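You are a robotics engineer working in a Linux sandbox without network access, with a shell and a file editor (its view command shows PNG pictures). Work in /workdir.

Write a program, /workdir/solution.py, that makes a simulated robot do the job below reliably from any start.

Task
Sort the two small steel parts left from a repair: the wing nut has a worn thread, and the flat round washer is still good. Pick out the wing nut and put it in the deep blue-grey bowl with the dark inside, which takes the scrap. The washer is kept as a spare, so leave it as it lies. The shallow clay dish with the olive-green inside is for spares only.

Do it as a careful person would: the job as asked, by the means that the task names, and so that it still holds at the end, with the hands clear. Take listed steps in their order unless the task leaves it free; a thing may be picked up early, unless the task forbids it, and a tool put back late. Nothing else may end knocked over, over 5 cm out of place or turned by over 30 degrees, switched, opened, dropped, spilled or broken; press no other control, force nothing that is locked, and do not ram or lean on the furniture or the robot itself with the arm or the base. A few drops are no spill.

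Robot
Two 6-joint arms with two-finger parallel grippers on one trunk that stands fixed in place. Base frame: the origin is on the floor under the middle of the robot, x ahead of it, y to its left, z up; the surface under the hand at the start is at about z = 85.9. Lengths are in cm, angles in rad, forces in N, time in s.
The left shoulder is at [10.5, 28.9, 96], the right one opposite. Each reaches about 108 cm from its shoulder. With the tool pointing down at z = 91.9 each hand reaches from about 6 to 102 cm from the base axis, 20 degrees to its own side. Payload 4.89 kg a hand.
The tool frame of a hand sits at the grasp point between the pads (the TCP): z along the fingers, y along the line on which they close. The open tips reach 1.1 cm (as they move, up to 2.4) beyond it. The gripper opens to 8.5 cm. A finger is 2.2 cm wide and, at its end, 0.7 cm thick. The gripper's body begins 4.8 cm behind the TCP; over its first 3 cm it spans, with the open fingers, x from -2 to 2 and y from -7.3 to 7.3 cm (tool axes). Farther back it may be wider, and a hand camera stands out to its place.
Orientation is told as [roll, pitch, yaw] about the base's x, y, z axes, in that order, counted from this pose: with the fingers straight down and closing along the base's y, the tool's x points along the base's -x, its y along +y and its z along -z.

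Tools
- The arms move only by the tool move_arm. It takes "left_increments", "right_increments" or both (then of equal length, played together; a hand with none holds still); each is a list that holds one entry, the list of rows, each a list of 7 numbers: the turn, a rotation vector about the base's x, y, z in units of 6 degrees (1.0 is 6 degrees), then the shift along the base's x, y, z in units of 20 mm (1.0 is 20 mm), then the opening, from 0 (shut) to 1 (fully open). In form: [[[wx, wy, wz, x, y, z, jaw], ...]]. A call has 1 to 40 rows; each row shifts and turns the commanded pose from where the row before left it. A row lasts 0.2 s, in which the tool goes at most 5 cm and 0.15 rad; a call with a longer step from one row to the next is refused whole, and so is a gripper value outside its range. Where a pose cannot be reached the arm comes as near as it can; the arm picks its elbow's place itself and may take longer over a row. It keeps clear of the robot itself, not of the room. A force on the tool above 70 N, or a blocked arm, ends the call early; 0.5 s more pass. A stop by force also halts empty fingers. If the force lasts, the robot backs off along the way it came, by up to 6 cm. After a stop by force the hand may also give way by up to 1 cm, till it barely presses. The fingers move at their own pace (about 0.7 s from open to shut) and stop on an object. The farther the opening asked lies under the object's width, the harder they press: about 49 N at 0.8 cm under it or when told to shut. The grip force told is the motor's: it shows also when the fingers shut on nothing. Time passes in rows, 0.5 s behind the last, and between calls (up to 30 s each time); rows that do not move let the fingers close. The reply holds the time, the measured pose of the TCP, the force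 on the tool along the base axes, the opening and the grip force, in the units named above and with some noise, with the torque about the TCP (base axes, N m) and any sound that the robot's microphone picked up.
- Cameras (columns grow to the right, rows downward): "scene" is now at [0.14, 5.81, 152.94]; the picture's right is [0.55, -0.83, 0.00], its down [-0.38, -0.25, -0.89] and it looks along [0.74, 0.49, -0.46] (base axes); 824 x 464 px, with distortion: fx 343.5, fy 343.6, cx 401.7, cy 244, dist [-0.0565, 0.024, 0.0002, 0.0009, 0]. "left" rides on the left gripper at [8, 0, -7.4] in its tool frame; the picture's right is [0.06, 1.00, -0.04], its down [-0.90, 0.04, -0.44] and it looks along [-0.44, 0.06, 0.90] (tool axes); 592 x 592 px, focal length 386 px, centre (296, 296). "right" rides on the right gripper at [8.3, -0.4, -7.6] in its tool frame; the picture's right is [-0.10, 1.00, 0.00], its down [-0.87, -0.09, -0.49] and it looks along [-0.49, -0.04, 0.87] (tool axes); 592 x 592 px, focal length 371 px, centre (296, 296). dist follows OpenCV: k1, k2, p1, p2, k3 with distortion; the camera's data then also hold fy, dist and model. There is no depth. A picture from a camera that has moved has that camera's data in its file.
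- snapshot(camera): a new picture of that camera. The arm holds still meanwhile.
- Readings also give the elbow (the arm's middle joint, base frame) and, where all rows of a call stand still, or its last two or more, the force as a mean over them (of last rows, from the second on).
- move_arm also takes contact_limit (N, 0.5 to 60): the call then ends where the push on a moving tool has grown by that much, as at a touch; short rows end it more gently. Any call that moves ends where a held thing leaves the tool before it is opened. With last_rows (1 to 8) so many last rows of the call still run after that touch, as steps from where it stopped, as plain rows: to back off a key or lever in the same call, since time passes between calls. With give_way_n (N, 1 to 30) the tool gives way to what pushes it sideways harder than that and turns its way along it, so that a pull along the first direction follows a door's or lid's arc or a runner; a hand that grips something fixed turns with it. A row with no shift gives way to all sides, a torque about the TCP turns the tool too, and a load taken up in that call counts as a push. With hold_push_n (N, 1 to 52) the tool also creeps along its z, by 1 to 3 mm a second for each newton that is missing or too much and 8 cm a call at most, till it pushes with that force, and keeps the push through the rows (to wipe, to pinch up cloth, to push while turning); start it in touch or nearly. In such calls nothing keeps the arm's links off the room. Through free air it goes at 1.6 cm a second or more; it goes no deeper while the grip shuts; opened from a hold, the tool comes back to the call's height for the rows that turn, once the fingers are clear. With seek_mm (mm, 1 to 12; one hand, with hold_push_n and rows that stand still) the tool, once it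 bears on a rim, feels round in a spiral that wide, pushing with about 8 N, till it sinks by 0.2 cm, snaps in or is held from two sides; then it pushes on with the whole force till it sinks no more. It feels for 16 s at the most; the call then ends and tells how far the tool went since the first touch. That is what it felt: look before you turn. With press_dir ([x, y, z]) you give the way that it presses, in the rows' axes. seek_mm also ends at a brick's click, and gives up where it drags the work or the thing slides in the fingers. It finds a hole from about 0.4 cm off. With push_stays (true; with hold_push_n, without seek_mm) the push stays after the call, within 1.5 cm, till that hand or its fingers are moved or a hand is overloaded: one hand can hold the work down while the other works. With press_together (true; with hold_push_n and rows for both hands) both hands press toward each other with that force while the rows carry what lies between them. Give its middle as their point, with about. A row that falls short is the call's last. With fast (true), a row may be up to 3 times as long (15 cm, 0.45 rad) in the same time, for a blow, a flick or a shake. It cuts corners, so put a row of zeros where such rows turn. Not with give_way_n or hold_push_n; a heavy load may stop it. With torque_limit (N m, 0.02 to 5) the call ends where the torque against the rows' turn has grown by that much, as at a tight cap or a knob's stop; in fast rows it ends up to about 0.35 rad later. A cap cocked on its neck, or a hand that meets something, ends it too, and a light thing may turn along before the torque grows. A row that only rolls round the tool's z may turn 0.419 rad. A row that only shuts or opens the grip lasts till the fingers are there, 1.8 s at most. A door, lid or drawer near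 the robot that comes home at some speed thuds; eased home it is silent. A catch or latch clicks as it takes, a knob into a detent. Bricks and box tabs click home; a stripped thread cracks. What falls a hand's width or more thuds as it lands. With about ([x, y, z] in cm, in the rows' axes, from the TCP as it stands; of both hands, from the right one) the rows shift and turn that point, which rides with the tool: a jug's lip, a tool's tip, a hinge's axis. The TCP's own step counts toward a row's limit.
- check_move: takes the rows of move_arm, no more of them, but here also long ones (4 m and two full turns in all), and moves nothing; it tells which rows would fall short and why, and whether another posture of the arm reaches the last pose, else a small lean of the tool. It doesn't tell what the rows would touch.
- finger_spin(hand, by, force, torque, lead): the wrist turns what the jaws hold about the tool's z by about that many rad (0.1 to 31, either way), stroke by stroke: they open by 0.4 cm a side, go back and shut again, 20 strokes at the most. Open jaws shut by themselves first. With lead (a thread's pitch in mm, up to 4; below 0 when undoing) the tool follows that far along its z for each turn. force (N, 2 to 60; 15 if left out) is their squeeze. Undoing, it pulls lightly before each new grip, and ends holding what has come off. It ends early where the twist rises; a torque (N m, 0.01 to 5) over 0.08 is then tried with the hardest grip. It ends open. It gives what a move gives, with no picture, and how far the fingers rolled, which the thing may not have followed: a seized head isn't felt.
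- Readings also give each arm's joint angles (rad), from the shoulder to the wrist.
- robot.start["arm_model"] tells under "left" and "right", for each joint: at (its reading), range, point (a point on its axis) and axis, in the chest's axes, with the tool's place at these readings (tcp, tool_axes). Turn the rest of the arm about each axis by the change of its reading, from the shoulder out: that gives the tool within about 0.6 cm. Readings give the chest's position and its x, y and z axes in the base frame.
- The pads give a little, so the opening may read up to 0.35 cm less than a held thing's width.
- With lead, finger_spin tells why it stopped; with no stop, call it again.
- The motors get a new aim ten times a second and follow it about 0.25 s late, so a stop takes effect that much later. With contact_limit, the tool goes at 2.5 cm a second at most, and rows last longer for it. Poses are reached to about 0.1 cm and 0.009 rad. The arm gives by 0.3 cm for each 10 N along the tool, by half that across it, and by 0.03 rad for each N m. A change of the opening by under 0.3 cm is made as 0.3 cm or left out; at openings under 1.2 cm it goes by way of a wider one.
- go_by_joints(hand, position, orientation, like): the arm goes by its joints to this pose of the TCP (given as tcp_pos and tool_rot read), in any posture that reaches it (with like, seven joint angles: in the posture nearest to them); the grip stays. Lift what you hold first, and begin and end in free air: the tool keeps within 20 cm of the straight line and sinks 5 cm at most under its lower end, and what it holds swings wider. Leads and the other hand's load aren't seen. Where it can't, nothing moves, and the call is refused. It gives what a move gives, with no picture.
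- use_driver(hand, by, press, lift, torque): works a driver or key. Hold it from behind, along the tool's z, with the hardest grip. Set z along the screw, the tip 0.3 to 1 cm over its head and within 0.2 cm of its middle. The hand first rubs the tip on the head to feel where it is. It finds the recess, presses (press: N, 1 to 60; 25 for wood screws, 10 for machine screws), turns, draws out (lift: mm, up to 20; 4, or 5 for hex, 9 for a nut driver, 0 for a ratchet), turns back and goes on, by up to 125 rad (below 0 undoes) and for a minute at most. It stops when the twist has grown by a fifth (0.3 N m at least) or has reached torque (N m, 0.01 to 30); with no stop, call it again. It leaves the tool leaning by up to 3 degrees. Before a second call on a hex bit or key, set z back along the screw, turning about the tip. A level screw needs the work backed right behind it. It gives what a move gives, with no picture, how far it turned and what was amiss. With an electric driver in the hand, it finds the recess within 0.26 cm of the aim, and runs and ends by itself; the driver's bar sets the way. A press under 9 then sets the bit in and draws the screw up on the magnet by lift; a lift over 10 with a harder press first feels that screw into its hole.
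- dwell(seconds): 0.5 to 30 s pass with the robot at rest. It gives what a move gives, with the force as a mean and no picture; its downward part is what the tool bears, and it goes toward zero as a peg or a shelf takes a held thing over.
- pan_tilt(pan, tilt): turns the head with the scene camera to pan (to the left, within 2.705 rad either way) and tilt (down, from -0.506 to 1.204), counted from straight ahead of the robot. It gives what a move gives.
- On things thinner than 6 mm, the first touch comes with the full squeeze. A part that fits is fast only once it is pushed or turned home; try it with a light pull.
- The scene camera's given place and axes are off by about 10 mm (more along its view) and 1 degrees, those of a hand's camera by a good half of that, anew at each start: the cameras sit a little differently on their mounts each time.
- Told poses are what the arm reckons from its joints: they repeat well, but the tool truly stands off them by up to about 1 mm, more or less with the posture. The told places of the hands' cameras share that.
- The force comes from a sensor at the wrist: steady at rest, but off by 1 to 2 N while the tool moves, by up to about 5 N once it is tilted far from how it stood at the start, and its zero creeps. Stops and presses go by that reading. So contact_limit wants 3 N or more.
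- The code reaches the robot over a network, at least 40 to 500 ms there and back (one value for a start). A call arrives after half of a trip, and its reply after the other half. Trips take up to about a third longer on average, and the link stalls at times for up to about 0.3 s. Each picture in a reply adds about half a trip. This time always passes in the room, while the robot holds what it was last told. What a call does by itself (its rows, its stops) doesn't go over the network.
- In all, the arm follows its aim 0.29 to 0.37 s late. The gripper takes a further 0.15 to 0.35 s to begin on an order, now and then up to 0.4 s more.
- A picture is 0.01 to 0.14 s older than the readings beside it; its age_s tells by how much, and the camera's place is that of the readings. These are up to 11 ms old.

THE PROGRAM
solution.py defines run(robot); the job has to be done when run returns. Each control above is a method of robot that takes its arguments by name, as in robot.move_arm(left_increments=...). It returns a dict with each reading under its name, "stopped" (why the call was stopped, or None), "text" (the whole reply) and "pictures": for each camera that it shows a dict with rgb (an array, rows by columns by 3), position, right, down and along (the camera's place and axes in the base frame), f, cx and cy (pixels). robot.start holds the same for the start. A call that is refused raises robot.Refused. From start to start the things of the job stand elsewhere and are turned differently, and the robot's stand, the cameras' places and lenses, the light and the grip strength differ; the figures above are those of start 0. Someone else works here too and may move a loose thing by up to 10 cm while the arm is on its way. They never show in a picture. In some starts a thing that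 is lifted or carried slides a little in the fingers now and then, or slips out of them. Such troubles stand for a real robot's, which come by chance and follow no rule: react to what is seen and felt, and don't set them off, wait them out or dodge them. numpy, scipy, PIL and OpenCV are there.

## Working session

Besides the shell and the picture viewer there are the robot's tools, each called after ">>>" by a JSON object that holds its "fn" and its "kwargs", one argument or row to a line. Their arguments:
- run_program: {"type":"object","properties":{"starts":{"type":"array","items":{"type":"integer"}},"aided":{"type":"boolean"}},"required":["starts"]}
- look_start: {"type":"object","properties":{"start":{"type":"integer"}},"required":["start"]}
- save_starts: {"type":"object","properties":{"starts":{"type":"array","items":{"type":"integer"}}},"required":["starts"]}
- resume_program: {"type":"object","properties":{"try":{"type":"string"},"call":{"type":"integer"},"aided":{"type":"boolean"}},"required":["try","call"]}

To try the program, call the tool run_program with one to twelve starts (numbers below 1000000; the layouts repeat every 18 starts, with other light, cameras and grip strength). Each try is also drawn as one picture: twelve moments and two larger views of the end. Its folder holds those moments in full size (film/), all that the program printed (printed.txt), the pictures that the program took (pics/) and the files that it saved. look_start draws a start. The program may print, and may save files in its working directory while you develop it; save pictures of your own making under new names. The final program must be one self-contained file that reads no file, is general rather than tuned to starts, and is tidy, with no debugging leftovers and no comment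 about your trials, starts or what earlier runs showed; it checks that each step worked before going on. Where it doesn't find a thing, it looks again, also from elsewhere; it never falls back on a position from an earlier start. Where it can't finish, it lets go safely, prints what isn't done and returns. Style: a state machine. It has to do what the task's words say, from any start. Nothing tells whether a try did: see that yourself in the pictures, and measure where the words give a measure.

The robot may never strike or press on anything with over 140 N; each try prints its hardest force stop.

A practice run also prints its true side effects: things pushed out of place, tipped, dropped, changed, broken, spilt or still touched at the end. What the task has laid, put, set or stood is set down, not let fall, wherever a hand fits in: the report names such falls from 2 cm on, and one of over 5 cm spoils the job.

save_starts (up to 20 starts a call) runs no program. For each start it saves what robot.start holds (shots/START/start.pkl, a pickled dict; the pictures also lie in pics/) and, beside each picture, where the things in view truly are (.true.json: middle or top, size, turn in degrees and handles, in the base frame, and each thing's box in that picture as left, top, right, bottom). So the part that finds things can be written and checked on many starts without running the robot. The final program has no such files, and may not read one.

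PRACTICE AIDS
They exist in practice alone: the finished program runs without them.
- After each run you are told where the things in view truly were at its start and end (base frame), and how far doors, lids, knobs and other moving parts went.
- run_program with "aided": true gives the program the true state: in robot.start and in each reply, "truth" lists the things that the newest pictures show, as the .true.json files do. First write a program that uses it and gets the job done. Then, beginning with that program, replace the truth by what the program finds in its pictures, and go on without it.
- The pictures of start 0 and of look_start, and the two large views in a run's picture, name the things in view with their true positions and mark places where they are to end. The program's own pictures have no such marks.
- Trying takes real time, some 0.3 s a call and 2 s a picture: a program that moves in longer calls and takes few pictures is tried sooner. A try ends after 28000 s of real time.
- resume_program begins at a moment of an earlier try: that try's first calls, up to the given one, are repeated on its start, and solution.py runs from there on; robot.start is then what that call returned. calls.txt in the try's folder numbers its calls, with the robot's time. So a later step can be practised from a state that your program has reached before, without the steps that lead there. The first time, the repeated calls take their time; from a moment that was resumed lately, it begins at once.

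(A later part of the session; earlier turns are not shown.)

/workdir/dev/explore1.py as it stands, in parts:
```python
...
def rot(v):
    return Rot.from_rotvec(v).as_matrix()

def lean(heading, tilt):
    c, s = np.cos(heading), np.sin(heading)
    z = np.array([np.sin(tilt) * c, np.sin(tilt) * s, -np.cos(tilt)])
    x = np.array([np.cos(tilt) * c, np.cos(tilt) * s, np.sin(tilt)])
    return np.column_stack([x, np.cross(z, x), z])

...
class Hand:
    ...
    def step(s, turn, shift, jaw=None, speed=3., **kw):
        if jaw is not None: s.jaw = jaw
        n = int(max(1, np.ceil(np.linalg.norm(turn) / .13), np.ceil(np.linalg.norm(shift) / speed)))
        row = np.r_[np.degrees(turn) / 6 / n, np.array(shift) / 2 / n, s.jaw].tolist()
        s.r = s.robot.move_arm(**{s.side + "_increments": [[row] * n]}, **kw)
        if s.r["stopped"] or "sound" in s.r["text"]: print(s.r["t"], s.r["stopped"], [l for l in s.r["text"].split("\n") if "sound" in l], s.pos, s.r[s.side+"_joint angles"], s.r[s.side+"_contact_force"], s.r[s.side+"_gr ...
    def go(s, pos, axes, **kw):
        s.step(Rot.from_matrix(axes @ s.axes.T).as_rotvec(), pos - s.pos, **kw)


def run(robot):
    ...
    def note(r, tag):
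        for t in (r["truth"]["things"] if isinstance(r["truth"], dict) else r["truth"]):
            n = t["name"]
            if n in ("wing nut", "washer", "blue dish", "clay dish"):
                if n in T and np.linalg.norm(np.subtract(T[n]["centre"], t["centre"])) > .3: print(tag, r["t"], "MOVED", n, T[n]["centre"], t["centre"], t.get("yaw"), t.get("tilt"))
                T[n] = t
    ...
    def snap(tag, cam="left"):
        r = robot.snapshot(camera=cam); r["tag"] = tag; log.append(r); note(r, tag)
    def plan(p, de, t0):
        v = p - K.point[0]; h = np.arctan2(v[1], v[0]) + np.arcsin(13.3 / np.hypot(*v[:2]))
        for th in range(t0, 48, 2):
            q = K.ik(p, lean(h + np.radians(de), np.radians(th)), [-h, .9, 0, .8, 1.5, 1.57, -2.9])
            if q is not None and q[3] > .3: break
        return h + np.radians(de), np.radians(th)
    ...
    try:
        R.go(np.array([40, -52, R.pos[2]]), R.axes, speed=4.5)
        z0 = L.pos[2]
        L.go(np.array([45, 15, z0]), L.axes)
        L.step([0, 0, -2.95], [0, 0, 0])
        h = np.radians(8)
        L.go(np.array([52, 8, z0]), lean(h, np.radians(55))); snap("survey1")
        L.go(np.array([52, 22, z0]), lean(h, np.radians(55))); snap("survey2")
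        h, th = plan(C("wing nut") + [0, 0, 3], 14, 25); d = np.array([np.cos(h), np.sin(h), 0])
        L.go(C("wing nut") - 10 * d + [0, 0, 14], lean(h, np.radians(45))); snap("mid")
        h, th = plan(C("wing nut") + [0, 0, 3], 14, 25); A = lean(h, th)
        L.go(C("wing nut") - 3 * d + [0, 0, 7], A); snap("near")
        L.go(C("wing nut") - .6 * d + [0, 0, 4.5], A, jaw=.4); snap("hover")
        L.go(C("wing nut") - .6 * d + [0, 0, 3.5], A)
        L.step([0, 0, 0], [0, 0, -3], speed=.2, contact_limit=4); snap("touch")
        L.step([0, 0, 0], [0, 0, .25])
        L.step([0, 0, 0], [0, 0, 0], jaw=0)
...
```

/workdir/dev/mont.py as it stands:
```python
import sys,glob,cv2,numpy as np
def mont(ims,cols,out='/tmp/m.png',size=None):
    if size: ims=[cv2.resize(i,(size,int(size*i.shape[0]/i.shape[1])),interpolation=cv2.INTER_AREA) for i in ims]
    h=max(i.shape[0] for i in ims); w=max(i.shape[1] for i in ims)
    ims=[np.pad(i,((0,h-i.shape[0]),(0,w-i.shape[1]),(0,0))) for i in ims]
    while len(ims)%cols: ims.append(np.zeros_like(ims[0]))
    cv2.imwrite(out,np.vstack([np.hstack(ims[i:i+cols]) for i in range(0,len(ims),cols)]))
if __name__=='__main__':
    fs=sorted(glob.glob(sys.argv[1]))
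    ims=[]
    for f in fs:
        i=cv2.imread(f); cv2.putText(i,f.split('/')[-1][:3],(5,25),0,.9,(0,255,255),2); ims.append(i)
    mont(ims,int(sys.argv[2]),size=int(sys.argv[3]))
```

```bash
cd /workdir/dev; cat > data.py <<'EOF'
import pickle,glob,numpy as np,cv2
from mont import mont
def truth(r):
    t=r.get('truth',[])
    return {x['name']:x for x in (t['things'] if isinstance(t,dict) else t)}
def proj(p,X):
    d=np.asarray(X,float)-p['position']; z=d@p['along']
    return np.stack([p['cx']+p['f']*(d@p['right'])/z,p['cy']+p['f']*(d@p['down'])/z],-1)
def logs(pat):
    for f in sorted(glob.glob(f'/workdir/runs/{pat}/log.pkl'),key=lambda f:(f.split('/')[-2][:3],int(f.split('start')[1].split('/')[0]))):
        yield f.split('/')[-2],pickle.load(open(f,'rb'))
EOF
python3 -c "
from data import *
ims=[]
for n,log in logs('003_*'):
    if n.endswith('t1'): print(log[1].keys(), log[1]['text'])
    T={}
    for r in log: T.update(truth(r))
    print(n,T['clay dish']['size'],T['clay dish']['foot_top_z'],T['washer']['foot_top_z'],T['blue dish']['size'],T['wing nut']['size'])
    r=[r for r in log if r.get('tag')=='near'][0]; p=r['pictures']['left']
    c=proj(p,truth(r)['clay dish']['centre'])
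    im=cv2.getRectSubPix(p['rgb'],(300,300),tuple(c))[...,::-1]
    im=cv2.resize(im,(450,450),interpolation=cv2.INTER_CUBIC); cv2.putText(im,n[9:],(5,25),0,.9,(0,255,255),2)
    ims.append(im)
mont(ims,4)
"
```

```text
dict_keys(['stopped', 'text', 'taken', 'truth', 'pictures', 'tag']) taken
003_start1 [14.9, 14.9, 3.3] [97.7, 101.0] [98.3, 98.6] [17.1, 17.1, 6.2] [4.1, 1.3, 2.2]
003_start2 [12.2, 12.2, 2.7] [86.2, 89.0] [86.8, 87.0] [14.0, 14.0, 5.0] [3.6, 1.2, 1.8]
003_start3 [13.9, 13.9, 3.1] [95.3, 98.4] [95.9, 96.2] [16.0, 16.0, 5.7] [4.2, 1.4, 2.1]
003_start4 [14.9, 14.9, 3.3] [98.3, 101.6] [99.0, 99.3] [17.1, 17.1, 6.2] [3.9, 1.3, 2.2]
003_start5 [12.4, 12.4, 2.8] [85.3, 88.0] [85.8, 86.1] [14.2, 14.2, 5.1] [3.3, 1.1, 1.9]
003_start6 [13.0, 13.0, 2.9] [86.6, 89.6] [87.2, 87.4] [14.9, 14.9, 5.4] [3.6, 1.2, 1.9]
003_start7 [14.5, 14.5, 3.2] [94.1, 97.4] [94.8, 95.0] [16.6, 16.6, 6.0] [3.8, 1.2, 2.0]
003_start8 [13.2, 13.2, 3.0] [88.3, 91.2] [88.8, 89.1] [15.1, 15.1, 5.4] [3.4, 1.1, 1.9]
003_start9 [14.8, 14.8, 3.3] [98.0, 101.3] [98.6, 98.9] [17.0, 17.0, 6.1] [3.8, 1.2, 2.1]
003_start10 [14.5, 14.5, 3.3] [95.3, 98.5] [95.9, 96.2] [16.7, 16.7, 6.0] [4.0, 1.3, 2.1]
003_start11 [15.0, 15.0, 3.4] [98.2, 101.5] [98.8, 99.1] [17.2, 17.2, 6.2] [4.3, 1.4, 2.1]
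003_start12 [13.5, 13.5, 3.0] [96.2, 99.2] [96.8, 97.0] [15.5, 15.5, 5.6] [3.7, 1.2, 2.0]
```

View /tmp/m.png

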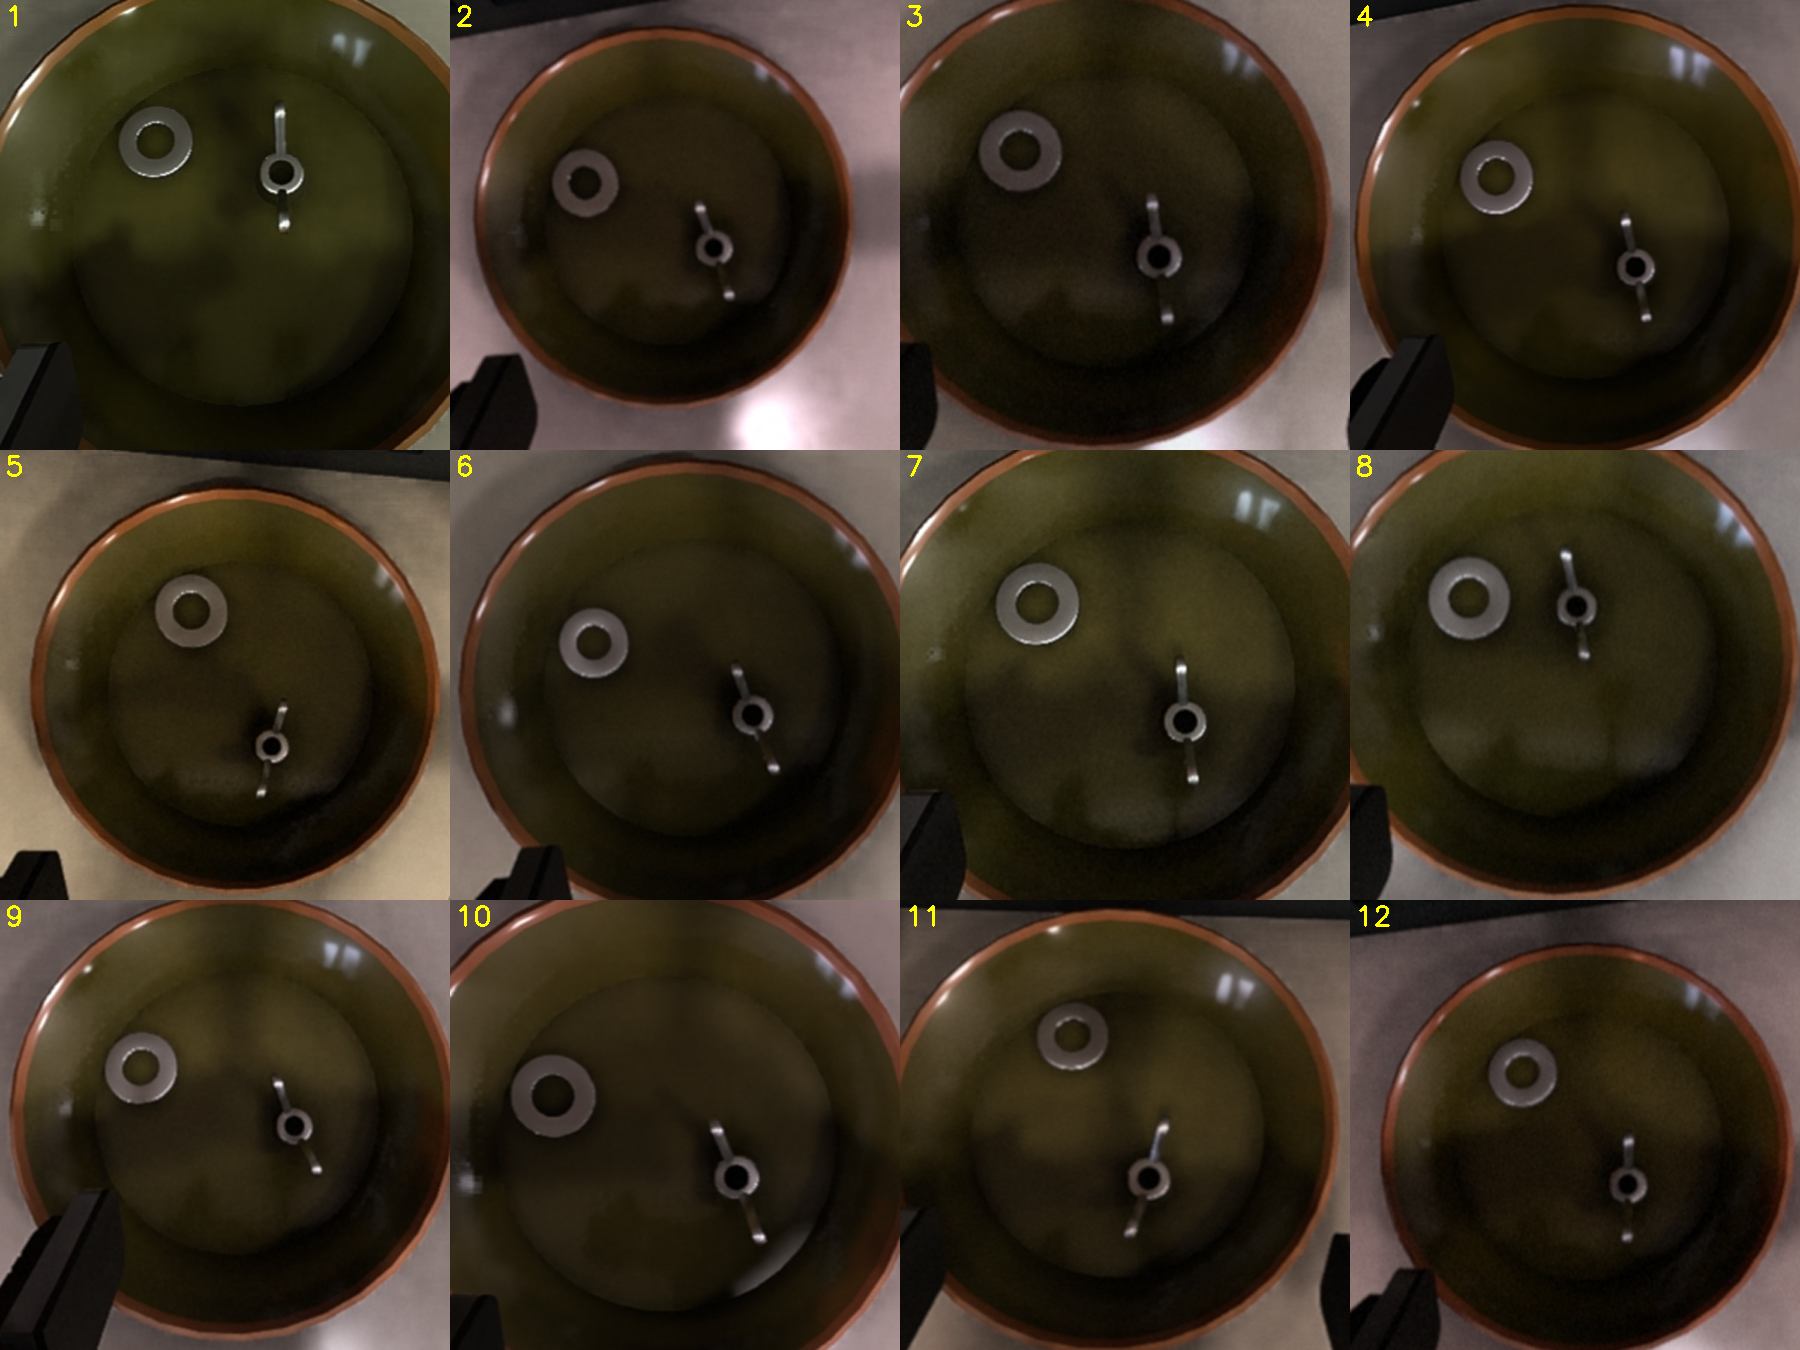

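```bash
cd /workdir; sed -i 's/print(tag, r\["t"\], "MOVED", n, T\[n\]\["centre"\], t\["centre"\], t.get("yaw"), t.get("tilt"))/print(tag, n, t["centre"], np.round((t["centre"]-L.pos)@L.axes,1), t.get("tilt"))/' solution.py
python3 - <<'EOF'
s=open('/workdir/solution.py').read()
i=s.index('        if s.r["stopped"] or "sound"'); j=s.index('\n',i)
s=s[:i]+'''        if (s.r["stopped"] and "as much as was asked" not in s.r["stopped"]) or "sound" in s.r["text"]: print(s.r["t"], s.r["stopped"], [l for l in s.r["text"].split("\\n") if "sound" in l], s.pos, s.r[s.side+"_grip_width"])'''+s[j:]
open('/workdir/solution.py','w').write(s)
EOF
cp solution.py dev/explore1.py
```

```text
(no output)
```

>>> {"fn": "run_program", "kwargs": {
  "starts": [13,14,15,16,17,19,22,23],
  "aided": true
}}

```text
start 13: the program ran to its end; ended at 46 s after 30 calls; force stops 0; side effects: none; picture: runs/004_start13/film.png
truly, at the start (base frame, cm): wing nut middle [86.8, 12.5, 89.9], turned 9.0 degrees; blue dish middle [75.1, 42.3, 91.0], turned -79.0 degrees; washer middle [89.7, 16.6, 89.1], turned 9.0 degrees; bag of nuts middle [60.0, 64.2, 97.7], turned -45.0 degrees
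truly, at the end (base frame, cm): wing nut middle [75.4, 42.8, 89.9], turned 61.0 degrees; blue dish middle [75.1, 42.3, 91.0], turned -79.0 degrees; painted plate middle [88.4, 33.5, 95.3], turned -34.0 degrees; plate stand middle [88.0, 32.9, 93.8], turned -34.0 degrees; small cutting board middle [88.8, 55.9, 98.5], turned -12.0 degrees; wide drawer cabinet top drawer middle [64.9, 41.2, 73.2], slid to 0.0 (shut 0.0, open 50.5); bag of nuts middle [60.0, 64.2, 97.7], turned -45.0 degrees; clay dish middle [87.9, 14.1, 89.8], turned 9.0 degrees; medium cutting board middle [88.2, 63.7, 102.1], turned -6.0 degrees; spoon middle [101.9, 29.4, 96.0], turned -3.0 degrees; fork middle [101.7, 26.6, 95.4], turned -3.0 degrees; rice cooker cord middle [102.6, 27.3, 93.1]; spoon middle [101.5, 21.5, 96.0], turned -3.0 degrees; fork middle [101.3, 19.1, 95.4], turned -3.0 degrees; strawberry middle [58.0, -47.1, 90.2], turned 67.0 degrees; slice of bread middle [46.7, -70.9, 90.6]
truly, parts that move: toaster cancel button slides from 0 (shut) to 2 (open) mm: -0 at the start, -0 to -0 on the way, -0 at the end; toaster browning dial turns from 0 (shut) to 250 (open) degrees: 100 at the start, 100 to 100 on the way, 100 at the end; rice cooker cook button slides from 0 (shut) to 1 (open) mm: -0 at the start, -0 to -0 on the way, -0 at the end; wide drawer cabinet top drawer slides from 0 (shut) to 505 (open) mm: 0 at the start, 0 to 0 on the way, 0 at the end
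width 1.2 tilt 25.0
lift wing nut [83.8, 12.4, 98.0] [-0.2 -0.   1.8] 0
before wing nut [69.3, 33.6, 96.7] [-0.2  0.   1.8] 0
over wing nut [75.5, 42.8, 96.8] [-0.2  0.   1.9] 0
width 1.2
after wing nut [75.4, 42.8, 89.9] [ 0.9 -0.  13.5] 0

start 14: the program ran to its end; ended at 42 s after 30 calls; force stops 0; side effects: none; picture: runs/004_start14/film.png
truly, at the start (base frame, cm): wing nut middle [89.6, -2.7, 95.7], turned -14.0 degrees; blue dish middle [81.4, 28.0, 97.0], turned -9.0 degrees; washer middle [94.7, 0.3, 94.8], turned -14.0 degrees; bag of nuts middle [61.5, 48.3, 103.7], turned -41.0 degrees; strawberry middle [68.5, -65.2, 95.9], turned -159.0 degrees; strawberry middle [67.0, -70.2, 95.9], turned 71.0 degrees; strawberry middle [71.7, -70.6, 96.1], turned 119.0 degrees; berry dish middle [72.1, -67.8, 95.3], turned 1.0 degrees; strawberry middle [74.0, -65.2, 96.1], turned -23.0 degrees
truly, at the end (base frame, cm): wing nut middle [81.9, 28.6, 95.7], turned 45.0 degrees; blue dish middle [81.4, 28.0, 97.0], turned -9.0 degrees; painted plate middle [94.6, 17.4, 101.5], turned -102.0 degrees; plate stand middle [93.8, 17.5, 99.9], turned -102.0 degrees; small cutting board middle [92.7, 41.7, 104.0], turned -8.0 degrees; medium cutting board middle [91.6, 49.9, 108.5], turned -2.0 degrees; bag of nuts middle [61.5, 48.3, 103.7], turned -41.0 degrees; wide drawer cabinet top drawer middle [68.4, 24.3, 77.8], slid to 0.0 (shut 0.0, open 53.8); clay dish middle [91.5, -1.6, 95.6], turned -14.0 degrees; spoon middle [108.4, 14.9, 101.8], turned 1.0 degrees; fork middle [108.4, 11.8, 101.5], turned 1.0 degrees; rice cooker cord middle [109.4, 12.1, 99.0]; large cutting board middle [91.4, 57.1, 109.5], turned 1.0 degrees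; spoon middle [108.5, 6.2, 101.8], turned 1.0 degrees; fork middle [108.6, 3.5, 101.5], turned 1.0 degrees; strawberry middle [68.5, -65.2, 95.9], turned -159.0 degrees
truly, parts that move: rice cooker cook button slides from 0 (shut) to 2 (open) mm: -0 at the start, -0 to -0 on the way, -0 at the end; wide drawer cabinet top drawer slides from 0 (shut) to 538 (open) mm: 0 at the start, 0 to 0 on the way, 0 at the end
width 1.4 tilt 25.0
lift wing nut [86.8, -2.3, 103.8] [ 0.  -0.1  1.8] 0
before wing nut [74.1, 21.0, 102.8] [ 0.  -0.1  1.9] 1
over wing nut [82.0, 28.6, 102.7] [-0. -0.  2.] 0
width 1.4
after wing nut [81.9, 28.6, 95.7] [ 1.2 -0.  13.5] 0

start 15: the program ran to its end; ended at 46 s after 30 calls; force stops 0; side effects: none; picture: runs/004_start15/film.png
truly, at the start (base frame, cm): wing nut middle [81.8, 12.8, 89.2], turned 2.0 degrees; blue dish middle [67.9, 33.6, 90.3], turned -109.0 degrees; washer middle [85.4, 16.6, 88.4], turned 2.0 degrees; bag of nuts middle [53.8, 61.6, 96.8], turned -42.0 degrees; small cutting board middle [82.8, 54.6, 98.1], turned -9.0 degrees; medium cutting board middle [81.9, 62.3, 100.2], turned -3.0 degrees; painted plate middle [85.5, 28.9, 95.0], turned -59.0 degrees; large cutting board middle [82.0, 69.0, 101.9], turned 0.0 degrees; plate stand middle [84.8, 28.5, 93.4], turned -59.0 degrees; wide drawer cabinet top drawer middle [59.7, 38.9, 72.5], slid to 0.0 (shut 0.0, open 50.3); rice cooker cook button middle [81.3, -9.2, 91.0], slid to -0.0 (shut 0.0, open 0.1)
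truly, at the end (base frame, cm): wing nut middle [68.2, 34.1, 89.2], turned 49.0 degrees; blue dish middle [67.9, 33.6, 90.3], turned -109.0 degrees; washer middle [85.4, 16.6, 88.4], turned 2.0 degrees; painted plate middle [85.5, 28.9, 95.0], turned -59.0 degrees; plate stand middle [84.8, 28.5, 93.4], turned -59.0 degrees; clay dish middle [83.1, 14.2, 89.1], turned 2.0 degrees; wide drawer cabinet top drawer middle [59.7, 38.9, 72.5], slid to 0.0 (shut 0.0, open 50.3); small cutting board middle [82.8, 54.6, 98.1], turned -9.0 degrees; strawberry middle [56.2, -49.3, 89.5], turned 70.0 degrees; strawberry middle [57.8, -44.8, 89.5], turned -160.0 degrees; fork middle [96.8, 25.8, 94.8], turned -1.0 degrees; strawberry middle [60.4, -49.7, 89.6], turned 118.0 degrees; rice cooker cord middle [97.6, 26.6, 92.4]; slice of bread middle [46.1, -73.4, 89.9]; spoon middle [96.9, 20.8, 95.0], turned 0.0 degrees; fork middle [96.8, 18.1, 94.8], turned -3.0 degrees
truly, parts that move: wide drawer cabinet top drawer slides from 0 (shut) to 503 (open) mm: 0 at the start, 0 to 0 on the way, 0 at the end; rice cooker cook button slides from 0 (shut) to 1 (open) mm: -0 at the start, -0 to -0 on the way, -0 at the end
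width 1.12 tilt 25.0
lift wing nut [78.8, 12.7, 97.2] [-0.2  0.1  1.9] 0
before wing nut [61.2, 25.6, 96.0] [-0.3  0.   1.9] 0
over wing nut [68.3, 34.0, 96.0] [-0.3 -0.   2. ] 1
width 1.12
after wing nut [68.2, 34.1, 89.2] [ 1.  -0.  13.5] 0

start 16: the program ran to its end; ended at 48 s after 30 calls; force stops 0; side effects: none; picture: runs/004_start16/film.png
truly, at the start (base frame, cm): wing nut middle [95.4, 1.7, 101.1], turned 1.0 degrees; blue dish middle [80.7, 30.2, 102.6], turned 131.0 degrees; washer middle [99.9, 6.3, 100.2], turned 1.0 degrees; bag of nuts middle [59.1, 55.3, 110.2], turned -36.0 degrees
truly, at the end (base frame, cm): wing nut middle [80.9, 30.4, 101.2], turned 47.0 degrees; blue dish middle [80.7, 30.2, 102.6], turned 131.0 degrees; washer middle [99.9, 6.3, 100.2], turned 1.0 degrees; painted plate middle [97.7, 27.2, 107.2], turned -113.0 degrees; plate stand middle [96.9, 27.5, 105.5], turned -113.0 degrees; small cutting board middle [92.1, 51.3, 110.5], turned -3.0 degrees; wide drawer cabinet top drawer middle [68.5, 31.0, 82.5], slid to 0.0 (shut 0.0, open 56.0); clay dish middle [97.1, 3.5, 101.1], turned 1.0 degrees; bag of nuts middle [59.1, 55.3, 110.2], turned -36.0 degrees; fork middle [111.3, 21.6, 107.9], turned 6.0 degrees; spoon middle [110.7, 24.8, 107.3], turned 6.0 degrees; medium cutting board middle [90.1, 59.7, 114.1], turned 3.0 degrees; rice cooker cord middle [112.0, 22.2, 104.7]; spoon middle [111.7, 16.0, 107.3], turned 7.0 degrees; fork middle [112.2, 13.1, 107.9], turned 6.0 degrees; cutlery caddy middle [111.4, 10.0, 105.4], turned -84.0 degrees
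truly, parts that move: rice cooker cook button slides from 0 (shut) to 2 (open) mm: -0 at the start, -0 to -0 on the way, -0 at the end; wide drawer cabinet top drawer slides from 0 (shut) to 560 (open) mm: 0 at the start, 0 to 0 on the way, 0 at the end
near wing nut [96.2, 5.7, 101.2] [-0.5 -4.   7.8] 0
width 1.33 tilt 31.0
lift wing nut [93.2, 5.9, 109.2] [-0.4 -0.1  1.8] 0
before wing nut [73.4, 22.6, 108.3] [-0.4  0.1  1.8] 6
over wing nut [81.0, 30.6, 108.2] [-0.4 -0.1  1.9] 6
width 1.33
after wing nut [80.9, 30.4, 101.2] [ 0.7 -0.  13.4] 0

start 17: the program ran to its end; ended at 45 s after 30 calls; force stops 0; side effects: none; picture: runs/004_start17/film.png
truly, at the start (base frame, cm): wing nut middle [88.4, -0.9, 96.8], turned 0.0 degrees; blue dish middle [76.9, 20.2, 97.9], turned -19.0 degrees; washer middle [92.4, 3.1, 95.8], turned 0.0 degrees
truly, at the end (base frame, cm): wing nut middle [77.4, 20.5, 96.8], turned 37.0 degrees; blue dish middle [76.9, 20.2, 97.9], turned -19.0 degrees; washer middle [92.4, 3.1, 95.8], turned 0.0 degrees; painted plate middle [93.8, 20.3, 102.5], turned -46.0 degrees; plate stand middle [93.2, 19.7, 100.9], turned -46.0 degrees; clay dish middle [89.9, 0.6, 96.6], turned 0.0 degrees; wide drawer cabinet top drawer middle [65.9, 27.5, 78.6], slid to 0.0 (shut 0.0, open 54.7); small cutting board middle [89.8, 46.2, 105.1], turned -5.0 degrees; rice cooker cord middle [108.0, 17.0, 100.2]; fork middle [107.8, 7.8, 102.8], turned 1.0 degrees; cutlery caddy middle [106.9, 5.2, 100.8], turned -86.0 degrees; spoon middle [107.7, 10.7, 103.0], turned 4.0 degrees; bag of nuts middle [57.7, 51.5, 104.9], turned -38.0 degrees; medium cutting board middle [88.2, 54.6, 108.9], turned 1.0 degrees; strawberry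 middle [70.4, -63.5, 97.0], turned -156.0 degrees; spoon middle [108.0, -6.1, 101.8], turned 4.0 degrees
truly, parts that move: rice cooker cook button slides from 0 (shut) to 2 (open) mm: -0 at the start, -0 to -0 on the way, -0 at the end; wide drawer cabinet top drawer slides from 0 (shut) to 547 (open) mm: 0 at the start, 0 to 0 on the way, 0 at the end
near wing nut [91.4, -0.5, 96.8] [ 2.4 -0.6  8.8] 0
width 1.23 tilt 25.0
lift wing nut [88.4, -0.2, 104.9] [-0.1  0.   1.7] 0
before wing nut [68.7, 13.7, 103.8] [-0.1  0.   1.7] 0
over wing nut [77.5, 20.5, 103.8] [-0.1  0.1  1.7] 1
width 1.23
after wing nut [77.4, 20.5, 96.8] [ 1.1  0.1 13.3] 0

start 19: the program ran to its end; ended at 43 s after 30 calls; force stops 0; side effects: none; picture: runs/004_start19/film.png
truly, at the start (base frame, cm): wing nut middle [94.5, -6.9, 99.4], turned -8.0 degrees; blue dish middle [79.5, 22.6, 100.8], turned 166.0 degrees; washer middle [99.4, -3.2, 98.5], turned -8.0 degrees
truly, at the end (base frame, cm): wing nut middle [79.4, 22.5, 99.4], turned 40.0 degrees; blue dish middle [79.5, 22.6, 100.8], turned 166.0 degrees; painted plate middle [100.8, 14.3, 105.6], turned -70.0 degrees; plate stand middle [100.0, 14.0, 103.8], turned -70.0 degrees; wide drawer cabinet top drawer middle [71.8, 23.5, 80.9], slid to 0.0 (shut 0.0, open 55.4); small cutting board middle [96.7, 41.6, 108.5], turned -8.0 degrees; bag of nuts middle [64.4, 48.1, 108.3], turned -41.0 degrees; clay dish middle [96.3, -5.5, 99.3], turned -8.0 degrees; medium cutting board middle [95.5, 50.1, 113.3], turned -2.0 degrees; fork middle [113.2, 10.7, 105.9], turned 1.0 degrees; spoon middle [113.1, 13.7, 106.1], turned 1.0 degrees; rice cooker cord middle [114.1, 11.3, 102.8]; spoon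 middle [113.4, 5.0, 106.1], turned 1.0 degrees; fork middle [113.4, 2.2, 105.9], turned 1.0 degrees; cutlery caddy middle [112.4, -0.8, 103.6], turned -89.0 degrees; large cutting board middle [95.3, 57.4, 115.8], turned 1.0 degrees
truly, parts that move: rice cooker cook button slides from 0 (shut) to 2 (open) mm: -0 at the start, -0 to -0 on the way, -0 at the end; wide drawer cabinet top drawer slides from 0 (shut) to 554 (open) mm: 0 at the start, 0 to 0 on the way, 0 at the end
width 1.33 tilt 39.0
lift wing nut [91.5, -6.4, 107.5] [-0.5 -0.1  1.5] 0
before wing nut [71.2, 15.6, 106.6] [-0.6 -0.1  1.6] 14
over wing nut [79.6, 22.8, 106.6] [-0.5 -0.1  1.6] 14
width 1.33
after wing nut [79.4, 22.5, 99.4] [ 0.3  0.  13.1] 0

start 22: the program ran to its end; ended at 45 s after 30 calls; force stops 0; side effects: none; picture: runs/004_start22/film.png
truly, at the start (base frame, cm): wing nut middle [89.0, -11.6, 100.1], turned 2.0 degrees; blue dish middle [73.3, 22.2, 101.4], turned -141.0 degrees; washer middle [93.3, -7.0, 99.1], turned 2.0 degrees
truly, at the end (base frame, cm): wing nut middle [73.5, 22.3, 100.1], turned 38.0 degrees; blue dish middle [73.4, 22.2, 101.4], turned -142.0 degrees; washer middle [93.3, -7.0, 99.1], turned 2.0 degrees; painted plate middle [92.4, 8.3, 106.5], turned -99.0 degrees; plate stand middle [91.5, 8.4, 104.7], turned -99.0 degrees; bag of nuts middle [58.9, 45.1, 108.4], turned -42.0 degrees; small cutting board middle [91.0, 37.4, 108.4], turned -9.0 degrees; wide drawer cabinet top drawer middle [65.4, 20.1, 81.5], slid to 0.0 (shut 0.0, open 55.5); medium cutting board middle [89.9, 45.9, 113.3], turned -3.0 degrees; clay dish middle [90.6, -9.9, 100.0], turned 2.0 degrees; spoon middle [106.3, 9.0, 106.1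], turned 0.0 degrees; fork middle [106.4, 5.9, 106.7], turned 0.0 degrees; large cutting board middle [90.0, 53.3, 115.4], turned 0.0 degrees; rice cooker cord middle [107.3, 6.5, 103.6]; spoon middle [106.2, 0.3, 106.1], turned 0.0 degrees; strawberry middle [63.2, -72.2, 100.3], turned -160.0 degrees
truly, parts that move: rice cooker cook button slides from 0 (shut) to 2 (open) mm: -0 at the start, -0 to -0 on the way, -0 at the end; wide drawer cabinet top drawer slides from 0 (shut) to 555 (open) mm: 0 at the start, 0 to 0 on the way, 0 at the end
near wing nut [91.7, -10.1, 100.1] [ 0.6 -2.   8.8] 0
width 1.43 tilt 33.0
lift wing nut [88.7, -9.6, 108.0] [-0.5  0.1  1.7] 1
before wing nut [65.0, 15.3, 107.1] [-0.5  0.   1.7] 9
over wing nut [73.5, 22.3, 107.2] [-0.5  0.   1.7] 8
width 1.33
after wing nut [73.5, 22.3, 100.1] [ 0.6  0.1 13.3] 0

start 23: the program ran to its end; ended at 44 s after 30 calls; force stops 0; side effects: none; picture: runs/004_start23/film.png
truly, at the start (base frame, cm): wing nut middle [83.6, 17.7, 86.7], turned -8.0 degrees; blue dish middle [70.0, 44.6, 87.8], turned 86.0 degrees; washer middle [87.6, 20.8, 85.9], turned -8.0 degrees; bag of nuts middle [55.4, 66.5, 91.6]; medium cutting board middle [80.4, 68.3, 97.7], turned 0.0 degrees; small cutting board middle [81.8, 60.9, 94.6], turned -6.0 degrees; large cutting board middle [80.0, 74.8, 98.9], turned 3.0 degrees; painted plate middle [83.0, 36.7, 91.9], turned -113.0 degrees; rice cooker cook button middle [84.3, -0.7, 88.4], slid to -0.0 (shut 0.0, open 0.1)
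truly, at the end (base frame, cm): wing nut middle [70.3, 45.2, 86.7], turned 60.0 degrees; blue dish middle [70.1, 44.6, 87.8], turned 86.0 degrees; washer middle [87.6, 20.8, 85.9], turned -8.0 degrees; painted plate middle [83.0, 36.7, 91.9], turned -113.0 degrees; plate stand middle [82.4, 37.0, 90.4], turned -113.0 degrees; small cutting board middle [81.8, 60.9, 94.6], turned -6.0 degrees; wide drawer cabinet top drawer middle [60.4, 44.4, 70.6], slid to 0.0 (shut 0.0, open 48.6); bag of nuts middle [55.4, 66.5, 91.6]; clay dish middle [85.1, 18.8, 86.6], turned -8.0 degrees; fork middle [97.1, 34.4, 92.6], turned 3.0 degrees; spoon middle [97.0, 37.0, 92.5], turned 3.0 degrees; medium cutting board middle [80.4, 68.3, 97.7], turned 0.0 degrees; slice of bread middle [54.5, -64.7, 87.4]; rice cooker cord middle [97.7, 34.7, 89.8]; spoon middle [97.4, 29.6, 92.5], turned 6.0 degrees; fork middle [97.5, 27.0, 92.6], turned 3.0 degrees
truly, parts that move: rice cooker cook button slides from 0 (shut) to 1 (open) mm: -0 at the start, -0 to -0 on the way, -0 at the end; toaster cancel button slides from 0 (shut) to 2 (open) mm: -0 at the start, -0 to -0 on the way, -0 at the end; toaster browning dial turns from 0 (shut) to 250 (open) degrees: 100 at the start, 100 to 100 on the way, 100 at the end; wide drawer cabinet top drawer slides from 0 (shut) to 486 (open) mm: 0 at the start, 0 to 0 on the way, 0 at the end
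width 1.07 tilt 25.0
lift wing nut [80.6, 17.4, 94.8] [-0.2  0.   1.8] 1
before wing nut [64.8, 35.7, 93.6] [-0.1 -0.   1.9] 1
over wing nut [70.3, 45.2, 93.5] [-0.1 -0.   1.9] 1
width 1.07
after wing nut [70.3, 45.2, 86.7] [ 1.  -0.1 13.5] 0
```

```bash
cd /workdir; python3 - <<'EOF'
s=open('dev/explore1.py').read()
i=s.index('        h, th = plan(C("wing nut") + [0, 0, 3], 14, 25); d =')
s=s[:i]+'''        def pick(tag):
            n = T["wing nut"]; yaw = np.radians(n.get("yaw", 0))
            h0, th = plan(C("wing nut") + [0, 0, 3], 14, 25); d = np.array([np.cos(h0), np.sin(h0), 0])
            L.go(C("wing nut") - 10 * d + [0, 0, 14], lean(h0, np.radians(45)), jaw=1); snap("mid" + tag)
            L.go(C("wing nut") - 3 * d + [0, 0, 9], lean(h0, th)); snap("near" + tag)
            if tag == "B": return
            de = (np.degrees(yaw - h0) + 14 + 10) % 180 - 10
            h, th = plan(C("wing nut") + [0, 0, 3], max(de, 12) if (de < 60 or tag[:1] == "C") else 14, 15); A = lean(h, th); d = np.array([np.cos(h), np.sin(h), 0])
            L.step([0, 0, h - h0], [0, 0, 0])
            L.go(C("wing nut") - .6 * d + [0, 0, 5.5], A, jaw=.45); snap("hover" + tag)
            L.go(C("wing nut") - .6 * d + [0, 0, 4], A)
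            L.step([0, 0, 0], [0, 0, -3], speed=.2, contact_limit=4)
            L.step([0, 0, 0], [0, 0, .25])
            L.step([0, 0, 0], [0, 0, 0], jaw=0)
            w = L.r["left_grip_width"]
            L.step([0, 0, 0], -2 * d + [0, 0, 8]); snap("lift" + tag)
            print(tag, n["centre"], n.get("yaw"), n.get("tilt"), "width", w, L.r["left_grip_width"])
            L.step([0, 0, h0 - h], [0, 0, 0])
        def drop(p, roll):
            h, th = plan(p, 25, 30)
            L.go(p, lean(h, th) @ rot([roll, 0, 0]))
            L.step([0, 0, 0], [0, 0, 0], jaw=.5); L.step([0, 0, 0], [-3, 0, 3], jaw=1); snap("dropped")
        pick("")
        dish, bowl = C("clay dish"), C("blue dish")
        mid = (dish + bowl) / 2
        drop(mid + [-9, -3, 8], .4); pick("C1")
        drop(mid + [-7, -5, 8], 0); pick("C2")
        drop(dish + [-2, 0, 7], .35); pick("D")
        drop(bowl + [0, 0, 8], .35); pick("B")
    finally:
        pickle.dump(log, open("log.pkl", "wb"))
'''
s=s.replace('> .3: print(tag, n, t["centre"], np.round((t["centre"]-L.pos)@L.axes,1), t.get("tilt"))','> 1e9: pass')
open('solution.py','w').write(s)
EOF
cp solution.py dev/explore2.py
```

```text
(no output)
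```

>>> {"fn": "run_program", "kwargs": {
  "starts": [24,26,33,35],
  "aided": true
}}

```text
start 24: the program ran to its end; ended at 109 s after 83 calls; force stops 1, the hardest at 70 N; side effects: wing nut was dropped, not set down; wing nut was let fall 5 cm into its place; picture: runs/005_start24/film.png
truly, at the start (base frame, cm): wing nut middle [79.1, 16.4, 88.1], turned 20.0 degrees; blue dish middle [68.5, 37.8, 89.3], turned 4.0 degrees; washer middle [81.4, 21.4, 87.3], turned 20.0 degrees; bag of nuts middle [56.4, 65.4, 93.2]; small cutting board middle [82.5, 59.2, 96.2], turned -8.0 degrees; rice cooker cook button middle [82.8, -4.0, 89.9], slid to -0.0 (shut 0.0, open 0.1); medium cutting board middle [81.3, 66.8, 100.2], turned -2.0 degrees; painted plate middle [84.4, 37.1, 94.2], turned -69.0 degrees
truly, at the end (base frame, cm): wing nut middle [70.8, 36.3, 88.3], turned 76.0 degrees; blue dish middle [72.3, 38.4, 89.3], turned 20.0 degrees; washer middle [81.4, 21.5, 87.3], turned 20.0 degrees; painted plate middle [84.6, 37.2, 94.2], turned -70.0 degrees; plate stand middle [83.9, 36.8, 92.5], turned -70.0 degrees; clay dish middle [80.0, 18.4, 88.1], turned 20.0 degrees; small cutting board middle [82.5, 59.2, 96.2], turned -8.0 degrees; wide drawer cabinet top drawer middle [60.0, 43.0, 71.6], slid to 0.0 (shut 0.0, open 49.8); fork middle [97.2, 31.6, 94.2], turned 1.0 degrees; spoon middle [96.9, 34.4, 93.7], turned 1.0 degrees; rice cooker cord middle [98.0, 31.9, 91.3]; spoon middle [97.1, 26.4, 93.7], turned 2.0 degrees; fork middle [97.4, 23.8, 94.2], turned 1.0 degrees; cutlery caddy middle [96.5, 21.2, 92.1], turned -89.0 degrees; slice of bread middle [49.9, -68.6, 88.8]; bag of nuts middle [56.4, 65.4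, 93.2]
truly, parts that move: rice cooker cook button slides from 0 (shut) to 1 (open) mm: -0 at the start, -0 to -0 on the way, -0 at the end; wide drawer cabinet top drawer slides from 0 (shut) to 498 (open) mm: 0 at the start, 0 to 0 on the way, 0 at the end
 [79.1, 16.4, 88.1] 20.0 0 width 1.2 1.2
52.9 stopped in row 3 (left hand): the held thing left the tool; the commanded pose is now the measured one [] [75.48 30.02 97.8 ] 1.2
C1 [73.2, 28.6, 87.6] -153.0 0 width 3.49 1.2
66.9 stopped in row 2 (left hand): the force on the tool passed its limit at 70 N (the readings are from after the stop); the commanded pose is now the measured one [] [77.67 29.11 94.17] 4.33
C2 [78.5, 29.7, 87.6] -88.0 0 width 0.28 0.28
D [79.7, 20.5, 87.8] -161.0 90 width 1.6 1.6
101.6 stopped in row 7 (left hand): the held thing left the tool; the commanded pose is now the measured one [] [68.77 37.25 97.26] 0.0

start 26: the program ran to its end; ended at 114 s after 83 calls; force stops 0; side effects: wing nut was dropped, not set down; wing nut was let fall 8 cm into its place; picture: runs/005_start26/film.png
truly, at the start (base frame, cm): wing nut middle [80.9, 13.9, 89.8], turned 17.0 degrees; blue dish middle [67.4, 41.6, 91.0], turned -62.0 degrees; washer middle [83.5, 18.7, 89.0], turned 17.0 degrees; bag of nuts middle [54.3, 66.2, 97.4], turned -42.0 degrees; medium cutting board middle [82.6, 67.0, 102.7], turned -3.0 degrees; small cutting board middle [83.5, 59.2, 97.5], turned -9.0 degrees; large cutting board middle [82.7, 73.7, 103.2], turned 0.0 degrees; rice cooker cook button middle [82.0, -5.0, 91.6], slid to -0.0 (shut 0.0, open 0.1)
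truly, at the end (base frame, cm): wing nut middle [64.6, 38.8, 89.3], turned 124.0 degrees; blue dish middle [67.4, 41.6, 91.0], turned -62.0 degrees; washer middle [83.5, 18.7, 89.0], turned 17.0 degrees; painted plate middle [85.6, 37.5, 95.1], turned -98.0 degrees; plate stand middle [84.9, 37.6, 93.6], turned -98.0 degrees; wide drawer cabinet top drawer middle [60.2, 43.4, 73.0], slid to 0.0 (shut 0.0, open 50.6); bag of nuts middle [54.3, 66.2, 97.4], turned -42.0 degrees; small cutting board middle [83.5, 59.2, 97.5], turned -9.0 degrees; clay dish middle [81.9, 15.7, 89.7], turned 17.0 degrees; slice of bread middle [46.7, -69.6, 90.4]; strawberry middle [56.6, -45.4, 90.1], turned 70.0 degrees; strawberry middle [58.2, -40.8, 90.1], turned -160.0 degrees; strawberry middle [61.0, -45.8, 90.2], turned 118.0 degrees; medium cutting board middle [82.6, 67.0, 102.7], turned -3.0 degrees; berry dish middle [61.4, -43.3, 89.5], turned 0.0 degrees; fork middle [97.6, 30.0, 96.0], turned -1.0 degrees
truly, parts that move: rice cooker cook button slides from 0 (shut) to 1 (open) mm: -0 at the start, -0 to -0 on the way, -0 at the end; wide drawer cabinet top drawer slides from 0 (shut) to 506 (open) mm: 0 at the start, 0 to 0 on the way, 0 at the end; wide drawer cabinet middle drawer slides from 0 (shut) to 506 (open) mm: 0 at the start, 0 to 0 on the way, 0 at the end
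 [80.9, 13.9, 89.8] 17.0 0 width 1.12 1.12
C1 [56.2, 29.6, 88.8] -34.0 90 width 1.19 1.19
C2 [74.1, 23.2, 88.8] -94.0 90 width 1.63 1.63
D [82.2, 16.4, 89.4] -152.0 90 width 1.63 1.63

start 33: the program ran to its end; ended at 116 s after 83 calls; force stops 0; side effects: wing nut was dropped, not set down; wing nut was let fall 7 cm into its place; picture: runs/005_start33/film.png
truly, at the start (base frame, cm): wing nut middle [81.8, 12.8, 89.2], turned 2.0 degrees; blue dish middle [67.9, 33.6, 90.3], turned -109.0 degrees; washer middle [85.4, 16.6, 88.4], turned 2.0 degrees; bag of nuts middle [53.8, 61.6, 96.8], turned -42.0 degrees; rice cooker cook button middle [81.3, -9.2, 91.0], slid to -0.0 (shut 0.0, open 0.1); blender speed dial middle [77.1, -32.9, 95.9], turned to 0.0 degrees (shut 0.0, open 120.0)
truly, at the end (base frame, cm): wing nut middle [70.1, 36.3, 88.7], turned 75.0 degrees; blue dish middle [67.9, 33.6, 90.3], turned -109.0 degrees; washer middle [85.3, 16.5, 88.4], turned 2.0 degrees; painted plate middle [85.5, 28.9, 95.0], turned -59.0 degrees; plate stand middle [84.8, 28.5, 93.4], turned -59.0 degrees; small cutting board middle [82.8, 54.6, 98.1], turned -9.0 degrees; wide drawer cabinet top drawer middle [59.7, 38.9, 72.5], slid to 0.0 (shut 0.0, open 50.3); clay dish middle [83.1, 14.1, 89.1], turned 2.0 degrees; bag of nuts middle [53.8, 61.6, 96.8], turned -42.0 degrees; strawberry middle [56.2, -49.3, 89.5], turned 70.0 degrees; medium cutting board middle [81.9, 62.3, 100.2], turned -3.0 degrees; fork middle [96.8, 25.8, 94.8], turned -1.0 degrees; spoon middle [96.9, 28.6, 95.0], turned 0.0 degrees; strawberry middle [57.8, -44.8, 89.5], turned -160.0 degrees; rice cooker cord middle [97.6, 26.6, 92.4]; strawberry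 middle [60.4, -49.7, 89.6], turned 118.0 degrees
truly, parts that move: rice cooker cook button slides from 0 (shut) to 1 (open) mm: -0 at the start, -0 to -0 on the way, -0 at the end; blender speed dial turns from 0 (shut) to 120 (open) degrees: 0 at the start, 0 to 0 on the way, 0 at the end; wide drawer cabinet top drawer slides from 0 (shut) to 503 (open) mm: 0 at the start, 0 to 0 on the way, 0 at the end
 [81.8, 12.8, 89.2] 2.0 0 width 1.12 1.12
C1 [59.2, 27.1, 88.2] -49.0 113 width 0.0 0.0
C2 [59.2, 27.1, 88.2] -49.0 113 width 0.0 0.0
D [59.5, 27.5, 88.2] -47.0 113 width 1.4 1.4

start 35: the program ran to its end; ended at 137 s after 83 calls; force stops 0; side effects: blue dish was pushed out of place; clay dish was pushed out of place; wing nut was dropped, not set down; wing nut was let fall 8 cm into its place; picture: runs/005_start35/film.png
truly, at the start (base frame, cm): wing nut middle [88.4, -0.9, 96.8], turned 0.0 degrees; blue dish middle [76.9, 20.2, 97.9], turned -19.0 degrees; washer middle [92.4, 3.2, 95.8], turned 0.0 degrees; bag of nuts middle [57.7, 51.5, 104.9], turned -38.0 degrees
truly, at the end (base frame, cm): wing nut middle [67.6, 24.6, 95.7], turned 143.0 degrees; blue dish middle [83.2, 7.4, 97.9], turned 23.0 degrees; washer middle [96.9, -7.2, 95.8], turned 48.0 degrees; wide drawer cabinet top drawer middle [65.9, 27.5, 78.6], slid to 0.0 (shut 0.0, open 54.7); bag of nuts middle [57.7, 51.5, 104.9], turned -38.0 degrees; painted plate middle [93.8, 20.4, 102.5], turned -46.0 degrees; plate stand middle [93.2, 19.8, 100.9], turned -46.0 degrees; small cutting board middle [89.8, 46.3, 105.1], turned -5.0 degrees; medium cutting board middle [88.2, 54.6, 108.9], turned 1.0 degrees; fork middle [107.2, 16.2, 102.8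], turned 4.0 degrees; rice cooker cord middle [108.0, 17.1, 100.2]; spoon middle [107.1, 19.1, 103.0], turned 4.0 degrees; large cutting board middle [87.7, 61.8, 112.1], turned 4.0 degrees
truly, parts that move: rice cooker cook button slides from 0 (shut) to 2 (open) mm: -0 at the start, -0 to -0 on the way, -0 at the end; wide drawer cabinet top drawer slides from 0 (shut) to 547 (open) mm: 0 at the start, 0 to 0 on the way, 0 at the end
 [88.4, -0.9, 96.8] 0.0 0 width 1.2 1.2
C1 [70.5, 2.8, 95.7] 34.0 90 width 1.76 1.76
C2 [80.0, 11.2, 95.7] 12.0 90 width 1.32 0.84
D [74.9, 12.4, 95.6] -10.0 111 width 1.36 1.36
```

```bash
cd /workdir/dev; python3 -c "
from data import *
ims=[]
for n,log in logs('005_*'):
    for r in log:
        if r.get('tag','')[:4] in('near',) and r['tag']!='near' or r.get('tag') in ('midC1','hoverC1'):
            p=r['pictures']['left']; t=truth(r).get('wing nut')
            if t is None: ims.append(np.zeros((300,300,3),np.uint8)); continue
            c=proj(p,t['centre']); w=int(7*p['f']/((np.array(t['centre'])-p['position'])@p['along']))
            im=cv2.getRectSubPix(p['rgb'],(w,w),tuple(c))[...,::-1]
            im=cv2.resize(im,(300,300),interpolation=cv2.INTER_CUBIC); cv2.putText(im,n[9:]+r['tag']+' '+str(t.get('tilt')),(5,20),0,.6,(0,255,255),1)
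            ims.append(im)
mont(ims,6)
"
```

```text
(no output)
```

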